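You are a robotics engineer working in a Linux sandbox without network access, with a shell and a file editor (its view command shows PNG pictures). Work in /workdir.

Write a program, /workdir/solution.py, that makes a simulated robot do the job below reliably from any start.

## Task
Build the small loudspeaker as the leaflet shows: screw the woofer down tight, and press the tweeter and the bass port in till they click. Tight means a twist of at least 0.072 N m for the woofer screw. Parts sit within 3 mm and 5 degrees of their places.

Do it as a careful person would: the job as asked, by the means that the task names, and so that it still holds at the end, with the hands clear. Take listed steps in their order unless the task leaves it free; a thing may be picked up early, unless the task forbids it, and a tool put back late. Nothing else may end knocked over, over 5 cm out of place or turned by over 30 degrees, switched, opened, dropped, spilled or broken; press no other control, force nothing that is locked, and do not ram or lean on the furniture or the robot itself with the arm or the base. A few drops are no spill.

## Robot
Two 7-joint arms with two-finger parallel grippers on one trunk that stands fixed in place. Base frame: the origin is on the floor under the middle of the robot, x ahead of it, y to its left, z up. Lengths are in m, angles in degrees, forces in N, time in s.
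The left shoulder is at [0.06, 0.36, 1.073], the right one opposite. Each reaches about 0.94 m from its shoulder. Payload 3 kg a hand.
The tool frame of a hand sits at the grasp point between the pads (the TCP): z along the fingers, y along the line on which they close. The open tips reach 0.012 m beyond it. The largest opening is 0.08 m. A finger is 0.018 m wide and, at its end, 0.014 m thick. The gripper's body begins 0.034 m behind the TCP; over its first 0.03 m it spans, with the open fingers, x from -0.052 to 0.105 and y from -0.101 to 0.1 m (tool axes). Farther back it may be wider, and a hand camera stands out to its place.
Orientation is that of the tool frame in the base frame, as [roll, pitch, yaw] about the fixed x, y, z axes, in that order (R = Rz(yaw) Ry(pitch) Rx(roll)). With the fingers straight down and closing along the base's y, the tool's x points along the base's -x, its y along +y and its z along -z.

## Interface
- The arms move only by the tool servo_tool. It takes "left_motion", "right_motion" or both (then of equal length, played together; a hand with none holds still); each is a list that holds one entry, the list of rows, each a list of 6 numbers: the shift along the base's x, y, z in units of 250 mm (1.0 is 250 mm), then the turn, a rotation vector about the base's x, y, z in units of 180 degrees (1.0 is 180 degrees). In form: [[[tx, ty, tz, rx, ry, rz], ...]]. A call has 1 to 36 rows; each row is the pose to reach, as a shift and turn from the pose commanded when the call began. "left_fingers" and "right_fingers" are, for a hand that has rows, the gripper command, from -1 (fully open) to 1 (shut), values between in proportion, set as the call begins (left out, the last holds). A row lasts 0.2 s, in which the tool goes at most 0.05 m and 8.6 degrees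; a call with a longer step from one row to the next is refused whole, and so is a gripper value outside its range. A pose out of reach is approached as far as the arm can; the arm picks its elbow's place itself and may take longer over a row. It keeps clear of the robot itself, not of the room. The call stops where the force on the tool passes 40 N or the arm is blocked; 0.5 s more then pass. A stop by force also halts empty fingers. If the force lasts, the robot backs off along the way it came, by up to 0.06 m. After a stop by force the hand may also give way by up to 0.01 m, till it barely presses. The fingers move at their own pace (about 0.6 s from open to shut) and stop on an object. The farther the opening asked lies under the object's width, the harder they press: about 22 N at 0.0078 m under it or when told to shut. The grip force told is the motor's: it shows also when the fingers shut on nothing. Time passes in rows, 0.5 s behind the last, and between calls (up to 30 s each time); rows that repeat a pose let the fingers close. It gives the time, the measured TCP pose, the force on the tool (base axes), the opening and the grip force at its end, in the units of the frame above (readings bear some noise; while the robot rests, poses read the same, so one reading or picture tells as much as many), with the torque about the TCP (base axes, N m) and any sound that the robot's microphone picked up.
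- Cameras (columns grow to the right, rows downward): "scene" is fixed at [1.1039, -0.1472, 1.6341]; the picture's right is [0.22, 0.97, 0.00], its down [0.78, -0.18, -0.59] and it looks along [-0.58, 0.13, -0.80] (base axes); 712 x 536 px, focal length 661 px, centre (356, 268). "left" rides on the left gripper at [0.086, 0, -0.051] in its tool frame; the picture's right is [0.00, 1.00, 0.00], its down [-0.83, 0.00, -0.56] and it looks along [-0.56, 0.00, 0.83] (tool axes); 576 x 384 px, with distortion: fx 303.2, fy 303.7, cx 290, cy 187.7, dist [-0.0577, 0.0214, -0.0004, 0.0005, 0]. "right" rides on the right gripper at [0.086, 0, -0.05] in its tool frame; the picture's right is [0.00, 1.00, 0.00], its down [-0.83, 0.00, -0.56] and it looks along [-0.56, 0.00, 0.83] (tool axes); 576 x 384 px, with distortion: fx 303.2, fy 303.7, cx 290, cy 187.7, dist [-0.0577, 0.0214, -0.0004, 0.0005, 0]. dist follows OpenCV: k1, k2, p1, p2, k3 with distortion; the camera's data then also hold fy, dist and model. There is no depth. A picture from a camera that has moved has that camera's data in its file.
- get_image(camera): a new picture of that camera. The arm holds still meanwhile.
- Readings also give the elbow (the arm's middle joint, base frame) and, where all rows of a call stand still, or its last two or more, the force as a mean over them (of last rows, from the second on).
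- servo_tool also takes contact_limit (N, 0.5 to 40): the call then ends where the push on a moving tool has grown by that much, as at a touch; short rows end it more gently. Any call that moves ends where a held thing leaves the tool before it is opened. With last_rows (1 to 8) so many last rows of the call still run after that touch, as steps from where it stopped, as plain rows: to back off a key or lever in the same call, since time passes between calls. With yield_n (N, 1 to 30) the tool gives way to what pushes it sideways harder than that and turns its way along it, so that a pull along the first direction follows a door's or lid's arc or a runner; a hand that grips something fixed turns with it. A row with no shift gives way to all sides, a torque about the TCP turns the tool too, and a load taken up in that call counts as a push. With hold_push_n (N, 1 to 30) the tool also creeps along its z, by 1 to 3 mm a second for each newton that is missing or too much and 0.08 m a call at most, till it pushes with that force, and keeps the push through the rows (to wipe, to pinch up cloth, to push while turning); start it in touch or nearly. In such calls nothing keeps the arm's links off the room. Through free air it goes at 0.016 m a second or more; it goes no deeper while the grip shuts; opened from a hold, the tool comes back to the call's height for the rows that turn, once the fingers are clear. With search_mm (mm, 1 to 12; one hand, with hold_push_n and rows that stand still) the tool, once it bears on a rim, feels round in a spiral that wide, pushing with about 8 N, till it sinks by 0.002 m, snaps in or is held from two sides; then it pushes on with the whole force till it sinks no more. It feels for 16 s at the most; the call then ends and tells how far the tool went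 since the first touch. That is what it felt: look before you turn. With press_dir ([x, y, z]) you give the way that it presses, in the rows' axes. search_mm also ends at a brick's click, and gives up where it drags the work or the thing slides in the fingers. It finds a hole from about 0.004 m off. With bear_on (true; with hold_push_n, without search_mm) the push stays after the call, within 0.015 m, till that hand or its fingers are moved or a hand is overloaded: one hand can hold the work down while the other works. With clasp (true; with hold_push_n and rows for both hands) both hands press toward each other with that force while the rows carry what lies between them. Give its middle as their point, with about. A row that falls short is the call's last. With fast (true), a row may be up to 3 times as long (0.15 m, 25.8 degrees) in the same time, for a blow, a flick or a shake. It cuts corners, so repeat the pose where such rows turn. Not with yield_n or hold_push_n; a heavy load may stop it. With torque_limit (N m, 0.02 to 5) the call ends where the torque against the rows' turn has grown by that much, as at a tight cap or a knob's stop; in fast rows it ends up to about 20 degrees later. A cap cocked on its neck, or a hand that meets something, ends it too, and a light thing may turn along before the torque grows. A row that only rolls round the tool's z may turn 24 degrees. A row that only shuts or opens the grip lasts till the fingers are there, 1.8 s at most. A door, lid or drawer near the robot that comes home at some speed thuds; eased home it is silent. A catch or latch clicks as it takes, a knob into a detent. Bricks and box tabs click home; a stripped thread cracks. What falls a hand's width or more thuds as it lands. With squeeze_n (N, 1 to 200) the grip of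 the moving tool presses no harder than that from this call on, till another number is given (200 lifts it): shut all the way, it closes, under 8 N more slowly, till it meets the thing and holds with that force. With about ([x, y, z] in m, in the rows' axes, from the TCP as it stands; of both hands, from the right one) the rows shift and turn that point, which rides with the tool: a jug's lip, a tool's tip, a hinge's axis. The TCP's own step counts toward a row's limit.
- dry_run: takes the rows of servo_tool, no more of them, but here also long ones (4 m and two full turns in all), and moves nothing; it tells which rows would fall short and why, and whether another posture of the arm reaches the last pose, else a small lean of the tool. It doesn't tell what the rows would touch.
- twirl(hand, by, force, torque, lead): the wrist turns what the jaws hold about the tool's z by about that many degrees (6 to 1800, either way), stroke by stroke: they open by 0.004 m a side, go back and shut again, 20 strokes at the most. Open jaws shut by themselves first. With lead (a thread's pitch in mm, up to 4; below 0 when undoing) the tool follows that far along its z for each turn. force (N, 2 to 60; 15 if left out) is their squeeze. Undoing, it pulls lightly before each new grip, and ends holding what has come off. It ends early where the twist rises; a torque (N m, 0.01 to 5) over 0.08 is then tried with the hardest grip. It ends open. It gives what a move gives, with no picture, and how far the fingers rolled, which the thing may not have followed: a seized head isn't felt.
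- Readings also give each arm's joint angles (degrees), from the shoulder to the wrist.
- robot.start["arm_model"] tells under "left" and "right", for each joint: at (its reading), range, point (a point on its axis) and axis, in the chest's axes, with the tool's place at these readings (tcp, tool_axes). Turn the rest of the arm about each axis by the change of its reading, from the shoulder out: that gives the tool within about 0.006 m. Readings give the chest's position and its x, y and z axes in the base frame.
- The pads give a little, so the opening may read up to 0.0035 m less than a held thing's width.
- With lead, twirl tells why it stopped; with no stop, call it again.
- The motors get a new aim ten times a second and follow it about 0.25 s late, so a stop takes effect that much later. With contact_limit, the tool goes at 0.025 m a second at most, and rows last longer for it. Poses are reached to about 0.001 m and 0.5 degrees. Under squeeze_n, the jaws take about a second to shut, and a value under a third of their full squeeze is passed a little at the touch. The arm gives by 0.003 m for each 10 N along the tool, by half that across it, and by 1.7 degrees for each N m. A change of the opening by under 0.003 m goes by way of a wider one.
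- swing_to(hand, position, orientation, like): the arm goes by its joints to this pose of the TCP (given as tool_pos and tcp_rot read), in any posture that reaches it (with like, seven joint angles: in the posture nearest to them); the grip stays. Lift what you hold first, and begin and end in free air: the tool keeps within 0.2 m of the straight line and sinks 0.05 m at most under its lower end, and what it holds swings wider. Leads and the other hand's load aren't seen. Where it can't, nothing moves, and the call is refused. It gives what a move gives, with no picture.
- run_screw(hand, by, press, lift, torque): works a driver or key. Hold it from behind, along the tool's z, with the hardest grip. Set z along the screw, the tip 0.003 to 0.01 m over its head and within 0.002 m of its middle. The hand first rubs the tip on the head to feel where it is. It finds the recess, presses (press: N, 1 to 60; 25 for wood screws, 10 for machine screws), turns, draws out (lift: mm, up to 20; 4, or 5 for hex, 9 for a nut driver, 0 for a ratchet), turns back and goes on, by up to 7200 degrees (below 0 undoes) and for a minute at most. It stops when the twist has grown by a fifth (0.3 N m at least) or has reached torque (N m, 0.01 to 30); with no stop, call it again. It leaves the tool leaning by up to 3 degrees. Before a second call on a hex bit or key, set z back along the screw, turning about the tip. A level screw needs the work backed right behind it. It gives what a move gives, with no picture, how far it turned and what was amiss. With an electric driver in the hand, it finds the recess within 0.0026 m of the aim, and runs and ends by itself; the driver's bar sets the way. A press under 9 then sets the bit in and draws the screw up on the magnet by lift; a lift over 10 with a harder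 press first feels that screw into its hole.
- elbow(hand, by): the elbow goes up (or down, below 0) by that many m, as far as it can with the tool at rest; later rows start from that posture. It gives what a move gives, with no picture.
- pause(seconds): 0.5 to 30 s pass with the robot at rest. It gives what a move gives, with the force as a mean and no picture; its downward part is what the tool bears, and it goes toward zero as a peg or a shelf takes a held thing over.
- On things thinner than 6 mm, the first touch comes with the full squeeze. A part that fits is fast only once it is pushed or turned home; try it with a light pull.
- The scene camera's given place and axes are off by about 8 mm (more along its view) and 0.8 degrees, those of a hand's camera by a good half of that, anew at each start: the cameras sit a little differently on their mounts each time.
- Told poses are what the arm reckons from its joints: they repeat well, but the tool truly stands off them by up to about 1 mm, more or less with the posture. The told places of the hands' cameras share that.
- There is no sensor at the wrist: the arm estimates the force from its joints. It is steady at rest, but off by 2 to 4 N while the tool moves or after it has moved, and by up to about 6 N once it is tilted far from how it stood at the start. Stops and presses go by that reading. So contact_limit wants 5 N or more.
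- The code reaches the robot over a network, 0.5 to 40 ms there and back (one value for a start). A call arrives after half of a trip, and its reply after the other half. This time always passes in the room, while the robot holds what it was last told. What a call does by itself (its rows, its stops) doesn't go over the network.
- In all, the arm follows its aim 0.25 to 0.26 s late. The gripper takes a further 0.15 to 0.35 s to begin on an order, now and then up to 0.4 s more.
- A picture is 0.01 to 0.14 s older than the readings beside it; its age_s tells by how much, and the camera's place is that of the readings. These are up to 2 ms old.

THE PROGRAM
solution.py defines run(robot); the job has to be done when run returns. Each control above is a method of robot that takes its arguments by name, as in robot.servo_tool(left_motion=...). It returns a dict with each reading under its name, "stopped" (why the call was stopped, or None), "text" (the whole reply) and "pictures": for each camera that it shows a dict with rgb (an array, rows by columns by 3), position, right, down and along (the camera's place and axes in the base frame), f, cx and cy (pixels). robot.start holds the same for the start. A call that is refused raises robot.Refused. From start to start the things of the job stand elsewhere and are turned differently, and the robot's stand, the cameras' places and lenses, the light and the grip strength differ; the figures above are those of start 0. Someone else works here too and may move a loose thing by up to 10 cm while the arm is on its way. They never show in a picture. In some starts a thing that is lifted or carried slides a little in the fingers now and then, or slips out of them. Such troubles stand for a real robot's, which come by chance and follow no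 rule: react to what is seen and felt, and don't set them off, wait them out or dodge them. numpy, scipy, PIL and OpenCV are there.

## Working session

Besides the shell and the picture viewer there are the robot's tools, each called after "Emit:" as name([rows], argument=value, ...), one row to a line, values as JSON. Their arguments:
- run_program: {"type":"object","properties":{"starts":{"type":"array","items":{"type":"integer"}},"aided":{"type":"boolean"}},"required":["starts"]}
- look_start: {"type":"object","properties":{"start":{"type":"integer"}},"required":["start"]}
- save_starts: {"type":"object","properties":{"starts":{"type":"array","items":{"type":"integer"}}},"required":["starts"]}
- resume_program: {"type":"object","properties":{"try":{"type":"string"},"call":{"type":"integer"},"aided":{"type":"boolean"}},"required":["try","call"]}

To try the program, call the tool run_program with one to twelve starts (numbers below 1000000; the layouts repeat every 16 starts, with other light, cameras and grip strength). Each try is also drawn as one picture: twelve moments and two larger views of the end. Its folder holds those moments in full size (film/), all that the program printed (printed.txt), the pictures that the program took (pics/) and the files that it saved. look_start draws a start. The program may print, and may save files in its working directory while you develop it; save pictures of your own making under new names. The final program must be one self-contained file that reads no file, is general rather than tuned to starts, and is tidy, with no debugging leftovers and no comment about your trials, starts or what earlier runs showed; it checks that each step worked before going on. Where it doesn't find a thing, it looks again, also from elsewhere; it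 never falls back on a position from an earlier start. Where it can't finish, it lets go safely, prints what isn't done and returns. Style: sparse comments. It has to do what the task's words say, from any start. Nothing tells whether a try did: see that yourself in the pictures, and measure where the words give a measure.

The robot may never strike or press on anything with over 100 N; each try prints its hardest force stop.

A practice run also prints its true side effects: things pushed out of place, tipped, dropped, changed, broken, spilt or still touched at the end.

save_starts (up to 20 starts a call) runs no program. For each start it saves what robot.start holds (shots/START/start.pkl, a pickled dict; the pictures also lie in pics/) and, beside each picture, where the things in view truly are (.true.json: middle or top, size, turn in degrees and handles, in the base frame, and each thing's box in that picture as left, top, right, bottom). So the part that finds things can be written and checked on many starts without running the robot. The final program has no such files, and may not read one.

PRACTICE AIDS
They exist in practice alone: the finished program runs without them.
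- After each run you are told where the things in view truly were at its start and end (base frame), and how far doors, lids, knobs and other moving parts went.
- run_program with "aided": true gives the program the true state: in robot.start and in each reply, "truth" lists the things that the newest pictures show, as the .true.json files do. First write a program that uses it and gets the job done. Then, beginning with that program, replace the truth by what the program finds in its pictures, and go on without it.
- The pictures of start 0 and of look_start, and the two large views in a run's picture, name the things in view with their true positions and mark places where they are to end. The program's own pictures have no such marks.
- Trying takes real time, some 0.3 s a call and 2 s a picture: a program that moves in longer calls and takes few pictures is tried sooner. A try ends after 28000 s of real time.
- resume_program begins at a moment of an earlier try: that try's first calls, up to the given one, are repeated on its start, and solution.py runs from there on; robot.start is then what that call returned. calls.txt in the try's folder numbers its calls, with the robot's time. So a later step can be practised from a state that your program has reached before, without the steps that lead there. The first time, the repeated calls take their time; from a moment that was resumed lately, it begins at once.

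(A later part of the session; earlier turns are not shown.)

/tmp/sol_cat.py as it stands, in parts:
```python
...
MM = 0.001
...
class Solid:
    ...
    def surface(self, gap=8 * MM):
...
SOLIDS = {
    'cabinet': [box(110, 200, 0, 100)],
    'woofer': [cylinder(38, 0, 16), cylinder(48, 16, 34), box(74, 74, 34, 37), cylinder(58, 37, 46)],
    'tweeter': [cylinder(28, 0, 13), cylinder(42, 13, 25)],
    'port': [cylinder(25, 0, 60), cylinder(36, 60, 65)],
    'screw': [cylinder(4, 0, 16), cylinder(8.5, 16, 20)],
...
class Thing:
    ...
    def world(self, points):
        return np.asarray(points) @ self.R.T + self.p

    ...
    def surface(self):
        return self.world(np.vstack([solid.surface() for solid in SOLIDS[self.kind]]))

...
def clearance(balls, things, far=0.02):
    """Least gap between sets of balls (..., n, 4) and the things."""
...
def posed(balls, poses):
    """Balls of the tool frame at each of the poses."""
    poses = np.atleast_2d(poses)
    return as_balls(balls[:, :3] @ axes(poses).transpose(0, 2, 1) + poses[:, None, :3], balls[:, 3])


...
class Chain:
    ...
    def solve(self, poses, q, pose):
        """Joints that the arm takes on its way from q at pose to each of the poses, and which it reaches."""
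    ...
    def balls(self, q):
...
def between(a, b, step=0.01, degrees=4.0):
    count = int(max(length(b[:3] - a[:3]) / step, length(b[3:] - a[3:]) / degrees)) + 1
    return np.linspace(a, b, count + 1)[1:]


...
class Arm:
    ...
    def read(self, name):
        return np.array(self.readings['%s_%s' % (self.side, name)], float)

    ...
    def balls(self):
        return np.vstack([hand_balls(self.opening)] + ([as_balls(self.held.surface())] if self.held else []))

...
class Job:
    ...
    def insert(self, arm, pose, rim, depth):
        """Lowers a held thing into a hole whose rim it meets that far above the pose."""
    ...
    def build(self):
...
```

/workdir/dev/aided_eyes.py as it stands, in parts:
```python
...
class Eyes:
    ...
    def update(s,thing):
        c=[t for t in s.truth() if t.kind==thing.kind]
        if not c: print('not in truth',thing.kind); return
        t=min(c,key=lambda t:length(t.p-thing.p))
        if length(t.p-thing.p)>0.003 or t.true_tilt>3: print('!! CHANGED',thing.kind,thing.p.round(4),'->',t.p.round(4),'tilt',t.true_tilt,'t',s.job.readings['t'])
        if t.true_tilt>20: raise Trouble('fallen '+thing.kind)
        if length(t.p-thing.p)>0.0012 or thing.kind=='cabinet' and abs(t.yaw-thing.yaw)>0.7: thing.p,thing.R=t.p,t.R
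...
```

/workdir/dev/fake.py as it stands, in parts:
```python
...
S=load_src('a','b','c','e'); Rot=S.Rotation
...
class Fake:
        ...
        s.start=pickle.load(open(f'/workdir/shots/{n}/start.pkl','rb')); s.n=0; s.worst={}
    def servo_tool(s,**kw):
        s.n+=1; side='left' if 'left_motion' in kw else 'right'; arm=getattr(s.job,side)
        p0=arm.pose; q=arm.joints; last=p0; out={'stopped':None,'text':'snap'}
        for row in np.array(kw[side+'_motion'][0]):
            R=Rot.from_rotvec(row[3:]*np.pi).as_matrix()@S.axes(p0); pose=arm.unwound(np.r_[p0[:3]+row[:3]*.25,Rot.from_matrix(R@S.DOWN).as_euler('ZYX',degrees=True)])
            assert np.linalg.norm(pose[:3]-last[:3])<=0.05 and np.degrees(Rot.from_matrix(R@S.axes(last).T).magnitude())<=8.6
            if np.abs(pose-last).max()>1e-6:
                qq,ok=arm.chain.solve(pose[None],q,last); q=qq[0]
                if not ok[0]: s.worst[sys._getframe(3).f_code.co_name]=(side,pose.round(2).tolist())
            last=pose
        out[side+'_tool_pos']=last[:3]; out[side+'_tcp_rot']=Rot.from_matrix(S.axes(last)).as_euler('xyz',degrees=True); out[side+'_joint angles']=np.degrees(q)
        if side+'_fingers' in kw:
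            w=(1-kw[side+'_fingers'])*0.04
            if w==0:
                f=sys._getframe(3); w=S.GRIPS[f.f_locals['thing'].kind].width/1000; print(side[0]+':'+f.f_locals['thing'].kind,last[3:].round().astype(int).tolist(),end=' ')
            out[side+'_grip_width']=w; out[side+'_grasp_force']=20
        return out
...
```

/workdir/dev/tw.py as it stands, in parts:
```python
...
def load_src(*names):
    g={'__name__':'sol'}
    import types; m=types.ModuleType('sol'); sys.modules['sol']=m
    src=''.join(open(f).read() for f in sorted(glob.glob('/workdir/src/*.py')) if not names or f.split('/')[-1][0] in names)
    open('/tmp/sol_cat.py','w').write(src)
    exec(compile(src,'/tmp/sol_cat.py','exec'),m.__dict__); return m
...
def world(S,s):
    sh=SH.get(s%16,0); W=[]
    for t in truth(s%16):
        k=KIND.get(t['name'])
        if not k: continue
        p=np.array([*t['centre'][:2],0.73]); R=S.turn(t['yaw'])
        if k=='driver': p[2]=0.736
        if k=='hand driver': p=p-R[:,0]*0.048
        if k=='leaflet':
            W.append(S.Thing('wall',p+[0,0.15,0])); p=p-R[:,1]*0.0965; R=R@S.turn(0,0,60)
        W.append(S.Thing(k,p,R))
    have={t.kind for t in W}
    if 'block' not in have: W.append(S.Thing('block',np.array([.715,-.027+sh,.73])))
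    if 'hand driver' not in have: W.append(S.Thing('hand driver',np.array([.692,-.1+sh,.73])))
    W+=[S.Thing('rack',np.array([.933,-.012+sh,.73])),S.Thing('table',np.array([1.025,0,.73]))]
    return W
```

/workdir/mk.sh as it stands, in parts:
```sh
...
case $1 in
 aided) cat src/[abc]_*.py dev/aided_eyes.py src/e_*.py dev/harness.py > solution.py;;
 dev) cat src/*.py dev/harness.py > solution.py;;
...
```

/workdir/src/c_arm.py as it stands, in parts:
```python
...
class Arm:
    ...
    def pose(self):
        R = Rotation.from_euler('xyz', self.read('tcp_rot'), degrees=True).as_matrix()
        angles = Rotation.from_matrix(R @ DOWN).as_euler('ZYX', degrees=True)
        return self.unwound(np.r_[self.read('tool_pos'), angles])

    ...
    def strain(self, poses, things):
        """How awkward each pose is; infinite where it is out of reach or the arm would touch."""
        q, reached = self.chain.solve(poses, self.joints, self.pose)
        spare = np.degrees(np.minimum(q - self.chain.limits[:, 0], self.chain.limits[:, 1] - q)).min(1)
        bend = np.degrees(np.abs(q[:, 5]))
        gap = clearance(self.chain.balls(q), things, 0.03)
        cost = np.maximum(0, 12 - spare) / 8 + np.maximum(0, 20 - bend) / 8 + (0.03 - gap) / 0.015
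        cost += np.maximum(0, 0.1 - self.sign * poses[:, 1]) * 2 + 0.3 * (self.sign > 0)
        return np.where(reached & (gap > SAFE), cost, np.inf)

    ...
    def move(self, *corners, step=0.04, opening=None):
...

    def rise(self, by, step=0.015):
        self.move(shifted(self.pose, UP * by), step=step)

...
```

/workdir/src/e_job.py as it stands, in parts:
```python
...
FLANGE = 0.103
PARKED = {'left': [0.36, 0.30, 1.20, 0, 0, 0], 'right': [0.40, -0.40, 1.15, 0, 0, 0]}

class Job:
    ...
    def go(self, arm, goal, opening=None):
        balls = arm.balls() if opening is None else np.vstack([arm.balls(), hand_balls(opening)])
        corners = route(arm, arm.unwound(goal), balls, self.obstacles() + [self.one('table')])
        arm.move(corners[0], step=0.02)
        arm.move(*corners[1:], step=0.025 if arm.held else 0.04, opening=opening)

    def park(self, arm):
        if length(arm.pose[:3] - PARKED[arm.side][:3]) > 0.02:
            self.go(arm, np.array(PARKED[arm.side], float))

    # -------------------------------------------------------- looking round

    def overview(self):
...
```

```bash
cd /workdir && cat > /tmp/r1.py <<'E'
import sys; sys.path.insert(0,'/workdir/dev')
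src=open('/workdir/dev/fake.py').read().split("for n in map")[0]
exec(src)
orig=S.route
def route(arm,goal,balls,things):
    try: return orig(arm,goal,balls,things)
    except S.Trouble:
        np.set_printoptions(precision=3,suppress=True,linewidth=150)
        print('\nstart',arm.pose,np.degrees(arm.joints),'goal',goal)
        start=arm.pose; h=max(start[2],goal[2],1.1)
        corners=[np.r_[c[:2],max(c[2],h),c[3:]] for c in (start,goal)]
        way=np.vstack([corners[0],S.between(*corners)[::5],corners[1]])
        q,ok=arm.chain.solve(way,arm.joints,arm.pose)
        for w,qq,o in zip(way,q,ok):
            print(w,np.degrees(qq).round(),o,[(t.kind,g.round(3)) for t in things if (g:=S.clearance(arm.chain.balls(qq[None]),[t],.1)[0])<.01],[(t.kind,g.round(3)) for t in things if (g:=S.clearance(S.posed(balls,w),[t],.1)[0])<.012])
        raise
S.route=route
for n in (0,6,13):
    W=world(S,n)
    for t in W:
        if t.kind=='wall': t.p[1]=max(t.p[1],0.51)
    r=Fake(n); r.job=S.Job(r)
    try: r.job.build()
    except S.Trouble as e: print(e)
print(np.degrees(r.job.left.chain.limits))
E
python /tmp/r1.py
```

```text
start [ 0.548 -0.018  0.921 40.    -0.    -0.   ] [ 36.279  22.127   1.566 111.752  -0.827  46.139  78.304] goal [0.36 0.3  1.2  0.   0.   0.  ]
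[ 0.548 -0.018  1.2   40.    -0.    -0.   ] [36. 10.  2. 86. -0. 83. 78.] True [] []
[ 0.543 -0.009  1.2   38.919 -0.    -0.   ] [36.  9.  2. 89. -0. 83. 77.] True [] []
[ 0.517  0.034  1.2   33.514 -0.    -0.   ] [ 34.  -0.   1. 100.  -0.  80.  69.] True [] []
[ 0.492  0.077  1.2   28.108 -0.    -0.   ] [ 33.  -8.   0. 109.   0.  79.  61.] True [] []
[ 0.467  0.12   1.2   22.703 -0.    -0.   ] [ 32. -16.  -1. 117.  -0.  79.  54.] True [] []
[ 0.441  0.163  1.2   17.297 -0.    -0.   ] [ 31. -24.  -3. 124.  -1.  80.  46.] True [('wall', np.float64(-0.001))] []
[ 0.416  0.205  1.2   11.892 -0.    -0.   ] [ 30. -31.  -5. 130.  -3.  81.  38.] True [('wall', np.float64(-0.018))] []
[ 0.39   0.248  1.2    6.486 -0.    -0.   ] [ 29. -39.  -8. 135.  -5.  83.  30.] True [('wall', np.float64(-0.032))] []
[ 0.365  0.291  1.2    1.081 -0.    -0.   ] [ 28. -46. -11. 139.  -8.  86.  22.] True [('wall', np.float64(-0.042))] []
[0.36 0.3  1.2  0.   0.   0.  ] [ 28. -47. -11. 140.  -8.  87.  21.] True [('wall', np.float64(-0.043))] []
no free way for the left arm
r:woofer [-28, 0, 0] r:woofer [-28, 0, 0] r:screw [-67, 0, 0] r:screw [-67, 0, 0] l:screw [-61, 5, 0] l:screw [-61, 5, 0] l:screw [-144, 35, 0] l:screw [-144, 35, 0] 
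start [   0.52     0.035    0.876 -132.      35.      -0.   ] [ 61.025  22.917 -18.939 122.208 -41.157  44.98  -56.611] goal [0.36 0.3  1.2  0.   0.   0.  ]
[   0.52     0.035    1.2   -132.      35.      -0.   ] [ 64.  -0. -17. 104. -35.  82. -78.] True [] []
[   0.516    0.042    1.2   -128.229   34.      -0.   ] [ 64.  -0. -17. 103. -34.  84. -76.] True [] []
[   0.493    0.08     1.2   -109.371   29.      -0.   ] [ 62.  -3. -19. 103. -27.  92. -63.] True [] []
[  0.47    0.118   1.2   -90.514  24.     -0.   ] [ 60.  -7. -20. 106. -21.  96. -49.] True [] []
[  0.447   0.156   1.2   -71.657  19.     -0.   ] [ 57. -14. -21. 112. -15.  97. -34.] True [] []
[  0.424   0.194   1.2   -52.8    14.     -0.   ] [ 53. -22. -21. 119. -12.  95. -18.] True [] []
[  0.401   0.232   1.2   -33.943   9.     -0.   ] [ 48. -32. -20. 127. -11.  92.  -2.] True [] []
[  0.378   0.27    1.2   -15.086   4.     -0.   ] [ 41. -41. -18. 134. -11.  89.  13.] True [('wall', np.float64(-0.0))] []
[0.36 0.3  1.2  0.   0.   0.  ] [ 35. -49. -16. 140. -12.  88.  25.] True [('wall', np.float64(0.002))] []
no free way for the left arm

start [0.36 0.3  1.2  0.   0.   0.  ] [ 26.575 -47.163 -10.313 140.017  -7.562  86.714  19.959] goal [   0.423    0.268    0.81  -230.       0.       0.   ]
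[0.36 0.3  1.2  0.   0.   0.  ] [ 27. -47. -10. 140.  -8.  87.  20.] True [] []
[ 0.361  0.299  1.2   -3.966  0.     0.   ] [ 28. -47. -11. 140.  -8.  87.  17.] True [] []
[  0.367   0.297   1.2   -23.793   0.      0.   ] [ 33. -47. -15. 139. -11.  87.   0.] True [] []
[  0.372   0.294   1.2   -43.621   0.      0.   ] [ 39. -47. -19. 138. -13.  87. -17.] True [('wall', np.float64(0.009))] []
[  0.377   0.291   1.2   -63.448   0.      0.   ] [ 45. -47. -22. 137. -16.  88. -33.] True [('wall', np.float64(-0.009))] []
[  0.383   0.288   1.2   -83.276   0.      0.   ] [ 51. -48. -26. 137. -19.  88. -50.] True [('wall', np.float64(-0.026))] []
[   0.388    0.286    1.2   -103.103    0.       0.   ] [ 56. -49. -29. 136. -22.  89. -67.] True [('wall', np.float64(-0.043))] []
[   0.394    0.283    1.2   -122.931    0.       0.   ] [ 62. -50. -33. 135. -25.  90. -84.] True [('wall', np.float64(-0.059))] []
[   0.399    0.28     1.2   -142.759    0.       0.   ] [  68.  -52.  -36.  133.  -27.   92. -100.] True [('wall', np.float64(-0.074))] []
[   0.405    0.277    1.2   -162.586    0.       0.   ] [  73.  -54.  -39.  132.  -30.   94. -117.] True [('wall', np.float64(-0.089))] []
[   0.41     0.275    1.2   -182.414    0.       0.   ] [  79.  -56.  -42.  131.  -34.   96. -134.] True [('wall', np.float64(-0.102))] []
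[   0.415    0.272    1.2   -202.241    0.       0.   ] [  84.  -58.  -44.  130.  -37.   98. -150.] True [('wall', np.float64(-0.113))] []
[   0.421    0.269    1.2   -222.069    0.       0.   ] [  89.  -61.  -46.  129.  -40.  100. -167.] True [('wall', np.float64(-0.123))] []
[   0.423    0.268    1.2   -230.       0.       0.   ] [  92.  -63.  -46.  128.  -41.  102. -174.] True [('wall', np.float64(-0.126))] []
no free way for the left arm
[[-160.  160.]
 [ -95.   95.]
 [-160.  160.]
 [  38.  170.]
 [-160.  160.]
 [ -29.  175.]
 [-205.  115.]]
```

```bash
cd /workdir && python - <<'E'
import re
p='src/e_job.py'; s=open(p).read()
s=s.replace("PARKED = {'left': [0.36, 0.30, 1.20, 0, 0, 0], 'right': [0.40, -0.40, 1.15, 0, 0, 0]}","PARKED = {'left': [0.50, 0.31, 1.29, 0, 0, 0], 'right': [0.48, -0.38, 1.20, 0, 0, 0]}")
s=s.replace("""            self.go(arm, np.array(PARKED[arm.side], float))

""","""            self.go(arm, np.array(PARKED[arm.side], float))
            arm.straighten()

""")
s=s.replace("""        arm.move(corners[0], step=0.02)
""","""        if corners[0][2] > arm.pose[2] + MM:
            arm.move(corners[0], step=0.02)
""")
open(p,'w').write(s)
p='src/c_arm.py'; s=open(p).read()
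s=s.replace("""    def rise(self""","""    def straighten(self):
        self.readings.update(self.robot.elbow(hand=self.side, by=0.2))

    def rise(self""")
s=s.replace("cost += np.maximum(0, 0.1 - self.sign * poses[:, 1]) * 2 + 0.3 * (self.sign > 0)","cost += (q[:, 2] / 0.9) ** 2 + np.maximum(0, 0.1 - self.sign * poses[:, 1]) * 2 + 0.3 * (self.sign > 0)")
open(p,'w').write(s)
p='dev/fake.py'; s=open(p).read()
s=s.replace("    def servo_tool(s","""    def elbow(s,hand,by):
        arm=getattr(s.job,hand); q=np.radians([0,-10,0,110,0,80,0]); q,ok=arm.chain.solve(arm.pose[None],q,arm.pose); return {hand+'_joint angles':np.degrees(q[0])}
    def servo_tool(s""")
open(p,'w').write(s)
p='dev/harness.py'; s=open(p).read()
s=s.replace("side='left' if 'left_motion' in kw else 'right'","side=kw.get('hand') or ('left' if 'left_motion' in kw else 'right')")
open(p,'w').write(s)
E
timeout 560 python dev/fake.py 2>&1 | sed -E 's/([lr]:[a-z]+ \[[^]]*\]) \1/\1/g' | cut -c1-600
```

```text
== 0 r:woofer [-36, 0, 0] r:screw [86, -5, -8] r:screw [-76, 35, 0] r:screw [180, 45, 0] moving cabinet -50.0 0.0 0.0
l:cabinet [0, 0, 0] r:screw [161, 0, 0] l:driver [26, 0, 0] r:tweeter [88, 0, 0] r:port [-2, -5, 0] calls 159 time 10 {}

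== 1 r:woofer [-5, 0, 0] r:screw [93, 10, 0] r:screw [93, -10, 0] r:screw [214, 5, 16] r:screw [-18, -20, 16] l:driver [-9, 0, 0] l:tweeter [-56, 5, 0] r:port [3, 5, 0] calls 148 time 8 {}

== 2 r:woofer [-35, 0, 0] r:screw [-9, -15, 0] r:screw [125, 35, 0] r:screw [-81, 40, 0] TROUBLE no room to take the screw ['set_screws', 'make_room']
calls 78 time 6 {}

== 3 l:woofer [-71, 0, 0] r:screw [45, -15, 0] r:screw [-2, 15, 0] r:screw [3, 0, -8] r:screw [190, -10, -8] l:driver [-17, 0, 0] l:tweeter [-9, 10, 0] r:port [3, 0, 0] calls 150 time 8 {}

== 4 r:woofer [-14, 0, 0] r:screw [-3, -10, 0] r:screw [67, 15, 0] r:screw [109, 30, 0] r:screw [-87, 40, 0] l:driver [23, 0, 0] r:tweeter [15, 10, 0] l:port [-32, 5, 0] calls 147 time 9 {}

== 5 r:woofer [-44, 0, 0] l:screw [88, 25, -8] l:screw [-163, -15, 16] moving port 45.0 60.0 0.0
l:port [-25, 5, 0] l:screw [-158, 45, 0] TROUBLE no room to take the screw ['set_screws', 'make_room']
calls 91 time 9 {}

== 6 r:woofer [-28, 0, 0] l:screw [-61, 5, 0] r:screw [-67, 0, 0] l:screw [-144, 35, 0] r:screw [111, -30, 0] l:driver [0, 0, 0] l:tweeter [-29, 15, 0] r:port [4, 0, 0] calls 150 time 8 {}

== 7 r:woofer [-19, 0, 0] r:screw [-71, 25, 0] l:screw [-137, -20, 8] r:screw [-87, 40, 0] l:screw [-11, -30, 24] l:driver [6, 0, 0] r:tweeter [10, -5, 0] l:port [-11, 5, 0] calls 151 time 9 {}

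== 8 r:woofer [-24, 0, 0] r:screw [-85, 10, 0] r:screw [-92, 15, 0] r:screw [-37, -15, -8] moving cabinet -30.0 -10.0 12.0
r:cabinet [-3, 0, 0] l:screw [-171, 5, 0] l:driver [-82, 0, 0] l:tweeter [-47, 5, 0] r:port [17, -5, -8] calls 155 time 8 {}

== 9 r:woofer [-42, 0, 0] r:screw [114, 35, 0] r:screw [175, 40, 0] r:screw [-13, -25, 16] moving cabinet -60.0 -30.0 12.0
l:cabinet [3, 0, 0] r:screw [97, -5, 8] TROUBLE the stand is not in sight ['drive_screws', 'one']
calls 102 time 7 {}

== 10 r:woofer [-35, 0, 0] r:screw [13, -10, -8] moving port 45.0 60.0 0.0
r:port [30, 0, 0] r:screw [30, -25, 0] TROUBLE no room to take the screw ['set_screws', 'make_room']
calls 74 time 10 {}

== 11 r:woofer [-30, 0, 0] r:screw [-93, 5, 0] r:screw [-89, 5, -8] r:screw [1, -20, 8] r:screw [106, -10, 0] l:driver [28, 0, 0] l:tweeter [-30, 10, 0] r:port [3, 5, 0] calls 147 time 9 {}

== 12 r:woofer [-16, 0, 0] r:screw [-16, -10, 0] r:screw [12, -20, 0] r:screw [200, 5, 16] l:screw [54, 35, -24] l:driver [-13, 0, 0] l:tweeter [-17, 10, 0] l:port [-42, 0, 0] calls 149 time 8 {}

== 13 r:woofer [-40, 0, 0] r:screw [-15, 5, 0] r:screw [95, 15, 0] l:screw [-57, -30, -8] l:screw [-126, 40, -8] l:driver [-111, 0, 0] l:tweeter [-108, -10, 0] r:port [4, 0, 0] calls 147 time 9 {}

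== 14 r:woofer [-17, 0, 0] l:screw [-52, 15, 0] r:screw [-83, 20, 0] l:screw [-162, 35, 0] TROUBLE no room to take the screw ['set_screws', 'make_room']
calls 82 time 8 {}

== 15 r:woofer [-27, 0, 0] r:screw [81, 0, 0] l:screw [-64, -5, -8] l:screw [87, 35, 0] r:screw [-11, -20, 16] TROUBLE the stand is not in sight ['drive_screws', 'one']
calls 93 time 7 {}
```

```bash
cd /workdir && python - <<'E'
p='dev/tw.py'; s=open(p).read()
s=s.replace("    if 'block' not in have","""    if 'stand' not in have:
        d=[t for t in W if t.kind=='driver']
        if not d: d=[S.Thing('driver',np.array([.75,.11+sh,.736]))]; W+=d
        W.append(S.Thing('stand',d[0].p*[1,1,0]+[0,0,.73],d[0].R))
    if 'block' not in have""")
s+='''
def topview(S,W,name):
    import cv2
    im=np.full((520,640,3),255,np.uint8); f=lambda p:np.int32(np.c_[(p[:,0]-.3)*900,(.36-p[:,1])*900])
    for t in W:
        if t.kind in('table','wall'): continue
        for sol in S.SOLIDS[t.kind]:
            P=t.world(sol.surface()); P=P[P[:,2]>.729]
            cv2.polylines(im,[cv2.convexHull(f(P))],True,(0,0,255) if t.kind=='screw' else (0,0,0),1)
        cv2.putText(im,t.kind[:4],tuple(map(int,f(t.p[None])[0])),0,.4,(200,0,0),1)
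    cv2.putText(im,name,(10,20),0,.7,(0,0,0),2); return im
'''
open(p,'w').write(s)
E
cat > /tmp/r2.py <<'E'
import sys; sys.path.insert(0,'/workdir/dev')
from tw import *; import cv2
S=load_src('a','b','c','e')
ims=[topview(S,world(S,n),str(n)) for n in (0,2,5,8,10,14)]
cv2.imwrite('/tmp/o.png',np.vstack([np.hstack(ims[:3]),np.hstack(ims[3:])]))
E
python /tmp/r2.py
```

```text
(no output)
```

View /tmp/o.png

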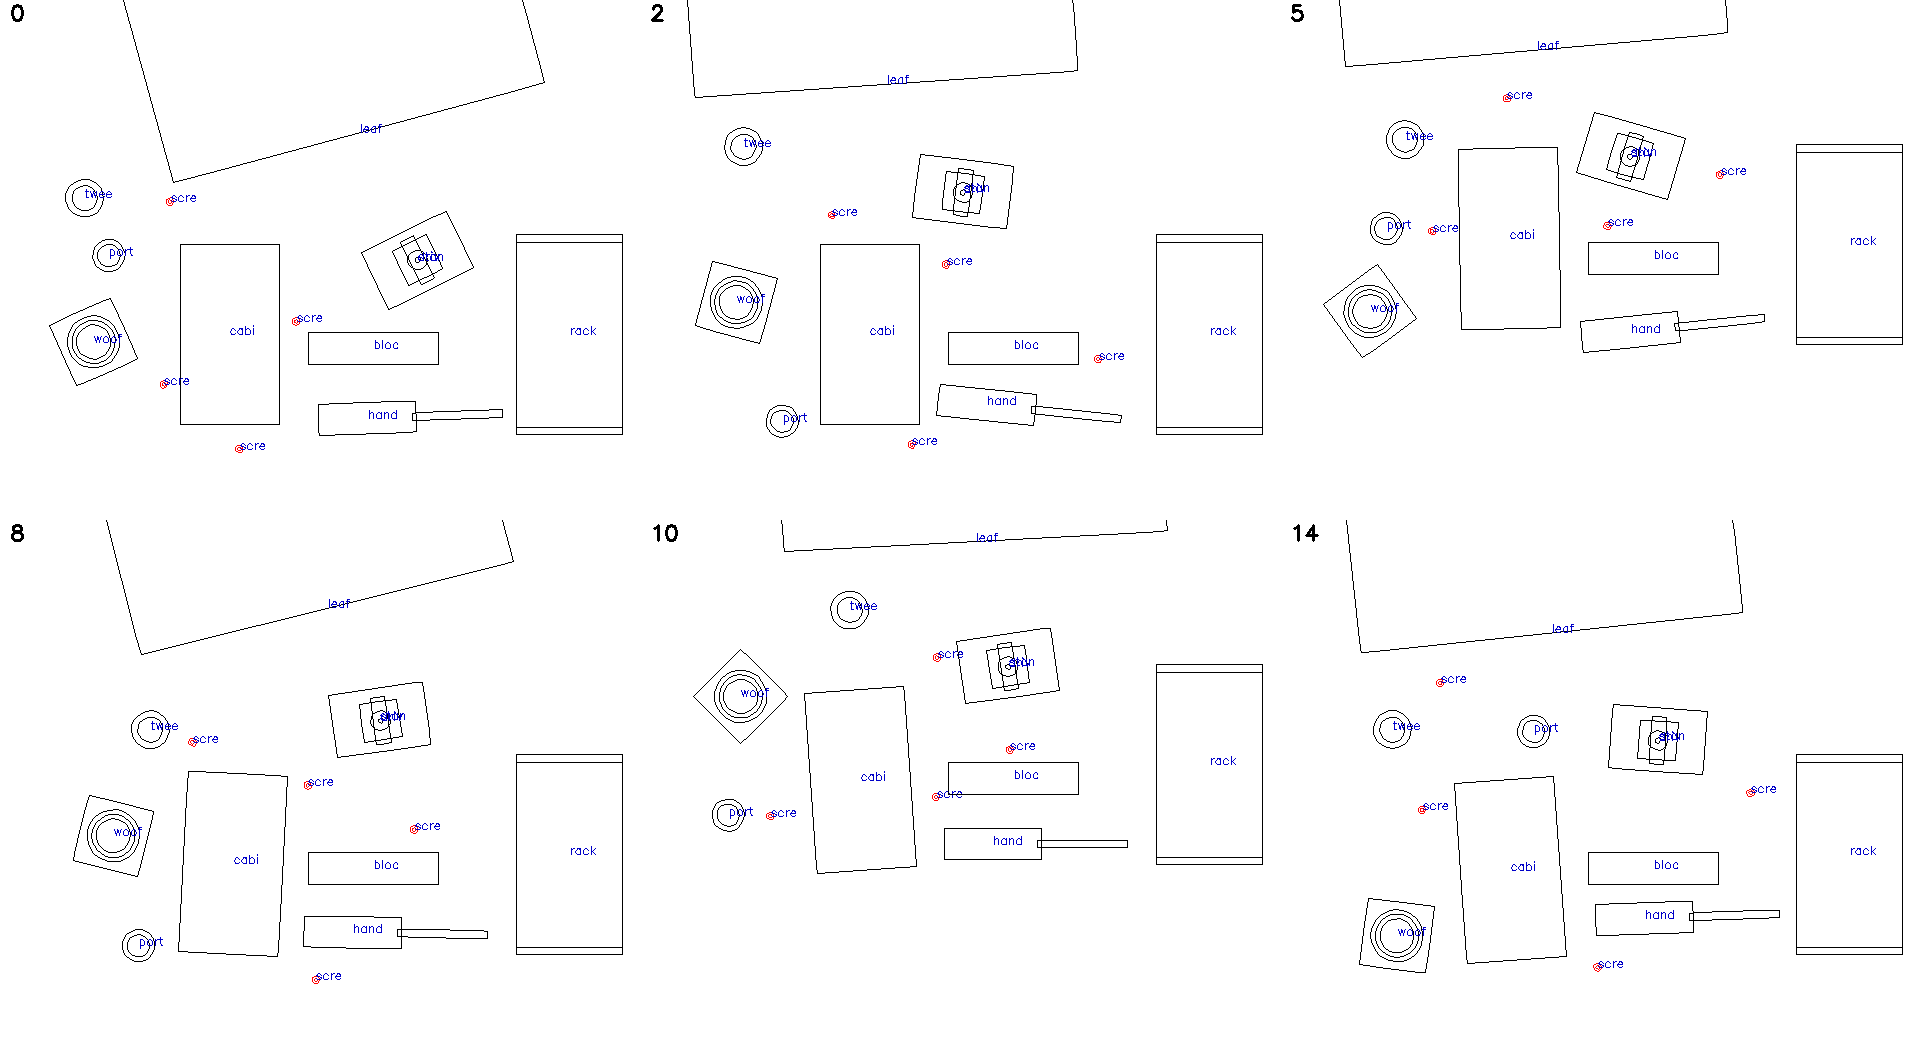

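```bash
cd /workdir && for r in runs/00[4-9]* runs/01* runs/02[0-2]*; do if grep -q run_screw $r/solution.py 2>/dev/null; then echo "== $r"; grep -n "run_screw" $r/solution.py | cut -c1-200 | head -4; grep -i -E "turned|amiss|magnet|recess|refus|driver" $r/printed.txt | cut -c1-330 | head -5; fi; done | head -90
```

```text
== runs/006_start0
53:    o=b.upd(robot.run_screw(hand=h,by=360,press=5,lift=20)); said(o); b.show(h,'picked'); b.pic(h,'d_pick'); b.pic('right','d_pick_s'); tr(b.last)
     electric cross screwdriver [0.566, -0.138, 0.909] -60.0 0  
     electric cross screwdriver shaft [0.565, -0.138, 0.805] None None [0.565, -0.138, 0.756] [0.01, 0.0, 1.0]
   >> ['turned: 0.0', 'stopped: the bit has found no recess']
     electric cross screwdriver [0.568, -0.134, 0.901] -126.0 1  
     electric cross screwdriver shaft [0.566, -0.134, 0.797] None None [0.566, -0.135, 0.748] [0.01, 0.0, 1.0]
== runs/009_start0
61:    o=b.upd(robot.run_screw(hand=h,by=360,press=5,lift=20)); said(o); b.show(h,'picked'); b.pic(h,'d_pick'); b.pic('right','d_pick_s'); near(b.last,S)
   >> ['turned: 0.0', 'stopped: the bit has found no recess']
== runs/012_start1
58:    o=b.upd(robot.run_screw(hand=h,by=360,press=5,lift=20)); said(o); b.show(h,'picked'); b.pic(h,'d_pick'); b.pic('right','d_pick_s'); near(b.last,H)
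   >> ['turned: 0.0', 'stopped: the bit has found no recess']
== runs/013_start1
65:    o=b.upd(robot.run_screw(hand=h,by=3600,press=15,lift=4,torque=0.1)); said(o); b.show(h,'driven'); b.pic(h,'d_pick'); b.pic('right','d_pick_s'); near(b.last,H)
   >> ['stops so far: 1, the hardest at 40 N', 'stopped: the force on the tool passed its limit at 40 N (the readings are from after the stop); the commanded pose is now the measured one', 'turned: 0.0']
== runs/016_start1
60:    o=b.upd(robot.run_screw(hand=h,by=3600,press=10)); brief(b,h,'driven'); b.pic('right','d_pick_s'); near(b.last,H)
Refused: null is not a number from 0 to 20
== runs/017_start1
60:    o=b.upd(robot.run_screw(hand=h,by=7200,press=12,lift=0,torque=0.15)); brief(b,h,'driven'); b.pic('right','d_pick_s'); near(b.last,H)
driven t 76.3 [0.5851, -0.0438, 1.0276] [179.8, 0.2, 160.7] F [1.4, 0.7, -2.6] T [0.02, 0.25, 0.16] ['stops so far: 1, the hardest at 40 N', 'stopped: the force on the tool passed its limit at 40 N (the readings are from after the stop); the commanded pose is now the meas', 'turned: 0.0']
== runs/018_start1
62:    o=b.upd(robot.run_screw(hand=h,by=3600,press=20,lift=4,torque=0.2)); brief(b,h,'driven'); b.pic('right','d_pick_s'); near(b.last,H)
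driven t 78.3 [0.5848, -0.0429, 1.0391] [179.8, 0.9, 120.0] F [1.7, 0.6, -4.5] T [-0.05, 0.23, 0.25] ['stops so far: 1, the hardest at 40 N', 'stopped: the force on the tool passed its limit at 40 N (the readings are from after the stop); the commanded pose is now the meas', 'turned: 0.0']
== runs/020_start2
66:    o=b.upd(robot.run_screw(hand=h,by=0.0+720,press=7,lift=15,torque=0.1)); brief(b,h,'picked'); b.pic('scene'); near(b.last,S)
picked t 112.0 [0.6021, -0.1314, 0.9447] [-179.8, -0.1, -125.3] F [-0.3, 0.9, -3.8] T [-0.1, -0.11, 0.01] ['turned: 0.0', 'stopped: the bit has found no recess']
```

```bash
cd /workdir && for r in 009 012 020; do d=$(ls -d runs/${r}_*); echo "=== $d"; sed -n '/^def run/,$p' $d/solution.py | cut -c1-220; cut -c1-260 $d/printed.txt | tail -22; done
```

```text
=== runs/009_start0
def run(robot):
    b=Bot(robot); h='left'; S=np.array([0.566,-0.139])
    b.move(h,[0.5665,-0.139,0.950],tool(-26)); b.move(h,[0.5657,-0.1398,0.947],tool(-26)); b.pic('right'); near(b.last,S)
    shift(b,h,[0,0,-0.003],2)
    for k in range(5):
        o=shift(b,h,[0,0,-0.001],2,2); b.show(h,k); b.pic('right',f'dn{k}'); near(b.last,S)
    o=shift(b,h,[0,0,0.01],16,2); b.show(h,k); said(o); b.pic('right',f'up'); near(b.last,S)
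    o=b.upd(robot.run_screw(hand=h,by=360,press=5,lift=20)); said(o); b.show(h,'picked'); b.pic(h,'d_pick'); b.pic('right','d_pick_s'); near(b.last,S)
      screw [0.566, -0.139, 0.74] 154.0 0  
      shaft [0.566, -0.138, 0.798] None None [0.567, -0.138, 0.749] -0.0
1 t 41.6 pos [0.5661, -0.1395, 0.9422] rot [179.7, 0.0, 154.4] F [0.4, -0.9, -2.3] T [0.15, 0.18, 0.22] w 0.0418 22.4 q [32.0, 37.2, 16.2, 85.2, -11.7, 59.4, 25.4]
      screw [0.566, -0.139, 0.74] 154.0 3  
      shaft [0.566, -0.138, 0.797] None None [0.567, -0.138, 0.748] -0.0
2 t 43.0 pos [0.5661, -0.1395, 0.9415] rot [179.7, 0.0, 154.4] F [0.4, -1.3, -1.7] T [0.21, 0.14, 0.21] w 0.0418 21.9 q [32.0, 37.3, 16.2, 85.2, -11.7, 59.3, 25.4]
      screw [0.566, -0.139, 0.74] 154.0 3  
      shaft [0.567, -0.138, 0.796] None None [0.567, -0.138, 0.747] -0.0
3 t 44.3 pos [0.5661, -0.1396, 0.9414] rot [179.8, 0.0, 154.4] F [0.2, -1.8, 0.6] T [0.2, 0.15, 0.22] w 0.0418 21.9 q [31.9, 37.3, 16.2, 85.2, -11.6, 59.2, 25.4]
      screw [0.566, -0.139, 0.74] 154.0 2  
      shaft [0.567, -0.139, 0.796] None None [0.567, -0.138, 0.747] -0.0
4 t 45.6 pos [0.566, -0.1397, 0.9413] rot [179.8, 0.0, 154.4] F [0.1, -2.1, 3.6] T [0.21, 0.16, 0.18] w 0.0418 22.3 q [31.9, 37.3, 16.2, 85.2, -11.6, 59.2, 25.4]
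      screw [0.566, -0.139, 0.74] 154.0 2  
      shaft [0.566, -0.139, 0.796] None None [0.567, -0.139, 0.747] -0.0
4 t 49.7 pos [0.5662, -0.139, 0.9492] rot [179.7, 0.0, 154.4] F [0.1, -0.3, -2.1] T [0.13, -0.05, -0.01] w 0.0418 21.6 q [31.9, 36.7, 16.3, 85.0, -11.5, 60.0, 25.3]
   >> []
      screw [0.566, -0.139, 0.74] 154.0 0  
      shaft [0.566, -0.138, 0.804] None None [0.567, -0.138, 0.755] -0.0
   >> ['turned: 0.0', 'stopped: the bit has found no recess']
picked t 143.7 pos [0.565, -0.1365, 0.9435] rot [179.5, 0.3, 88.4] F [0.7, -1.7, -2.3] T [0.21, 0.41, -0.02] w 0.0418 22.1 q [23.6, 38.2, 26.6, 86.5, -19.0, 59.3, -36.7]
      screw [0.566, -0.138, 0.74] 1.0 14  
      shaft [0.566, -0.137, 0.798] None None [0.567, -0.138, 0.749] -448.2
=== runs/012_start1
def run(robot):
    b=Bot(robot); h='left'
    H=np.array([0.7325,-0.0285])
    b.move(h,[*H,0.966],tool(-20)); b.pic('right','d_over_s'); near(b.last,H); b.show(h)
    o=b.upd(robot.run_screw(hand=h,by=360,press=5,lift=20)); said(o); b.show(h,'picked'); b.pic(h,'d_pick'); b.pic('right','d_pick_s'); near(b.last,H)
    shift(b,h,[0,0,0.02],3); b.pic('right','d_pick_s2'); near(b.last,H)
      screw [0.733, -0.027, 0.756] -67.0 0  
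      shaft [0.733, -0.028, 0.822] None None [0.733, -0.028, 0.773] -0.0
 t 50.1 pos [0.7333, -0.028, 0.9664] rot [-179.6, 0.0, 159.8] F [0.0, 0.3, -1.6] T [0.03, -0.08, 0.22] w 0.0418 33.5 q [23.7, 51.6, 11.3, 55.9, -8.8, 73.2, 13.1]
   >> ['turned: 0.0', 'stopped: the bit has found no recess']
picked t 144.3 pos [0.7345, -0.0265, 0.9576] rot [-179.6, 0.0, 93.8] F [0.8, 1.3, -2.7] T [-0.08, 0.23, 0.18] w 0.0418 33.3 q [19.1, 53.4, 19.7, 55.5, -16.1, 73.6, -50.4]
      screw [0.733, -0.027, 0.756] -151.0 8  
      shaft [0.734, -0.026, 0.813] None None [0.734, -0.026, 0.764] -425.0
      screw [0.733, -0.027, 0.756] -151.0 8  
      shaft [0.734, -0.026, 0.833] None None [0.734, -0.026, 0.783] -425.0
=== runs/020_start2
def run(robot):
    b=Bot(robot); h='right'; D=np.array([0.659,0.146])
    b.move('left',[0.42,0.30,1.15])
    b.move(h,[0.6,0.05,1.02],tool(0))
    b.move(h,[*D,0.99],tool(-7)); b.move(h,[*D,0.932],tool(-7),step=0.02); b.move(h,[*D,0.932],tool(-7)); b.grip(h,0,8); b.show(h)
    b.move(h,[*D,1.01],step=0.02); b.move(h,[0.66,0.08,1.04]); b.move(h,[0.64,-0.134,1.05])
    S=np.array([0.602,-0.134])
    b.move(h,[*S,0.952],tool(-11),step=0.02); b.move(h,[*S,0.952],tool(-11)); b.pic('scene'); near(b.last,S); b.pic(h,'over')
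    sh=[t for t in b.last['truth'] if t['name'].endswith('shaft')][0]['pivot']
    p=b.pose(h)[0]+np.r_[S-sh[:2],0.754-sh[2]]; b.move(h,p); b.pic('scene'); near(b.last,S)
    o=b.upd(robot.run_screw(hand=h,by=0.0+720,press=7,lift=15,torque=0.1)); brief(b,h,'picked'); b.pic('scene'); near(b.last,S)
    shift(b,h,[0,0,0.02],4); b.pic('scene'); near(b.last,S)
 t 9.3 pos [0.6587, 0.1462, 0.9317] rot [179.8, -0.4, 172.9] F [-0.2, 0.1, -0.1] T [0.02, -0.05, 0.01] w 0.042 26.9 q [34.9, 55.6, 9.8, 53.7, -8.1, 71.4, 50.2]
      screw [0.602, -0.134, 0.74] -101.0 0  
      shaft [0.602, -0.134, 0.806] None None [0.602, -0.134, 0.756] -0.0
      screw [0.602, -0.134, 0.74] -101.0 0  
      shaft [0.602, -0.134, 0.804] None None [0.602, -0.134, 0.754] -0.0
picked t 112.0 [0.6021, -0.1314, 0.9447] [-179.8, -0.1, -125.3] F [-0.3, 0.9, -3.8] T [-0.1, -0.11, 0.01] ['turned: 0.0', 'stopped: the bit has found no recess']
      screw [0.602, -0.132, 0.74] -12.0 13  
      shaft [0.602, -0.131, 0.798] None None [0.603, -0.131, 0.749] -1416.5
      screw [0.618, -0.139, 0.733] -75.0 81  
      shaft [0.602, -0.131, 0.818] None None [0.603, -0.131, 0.769] -1416.5
```

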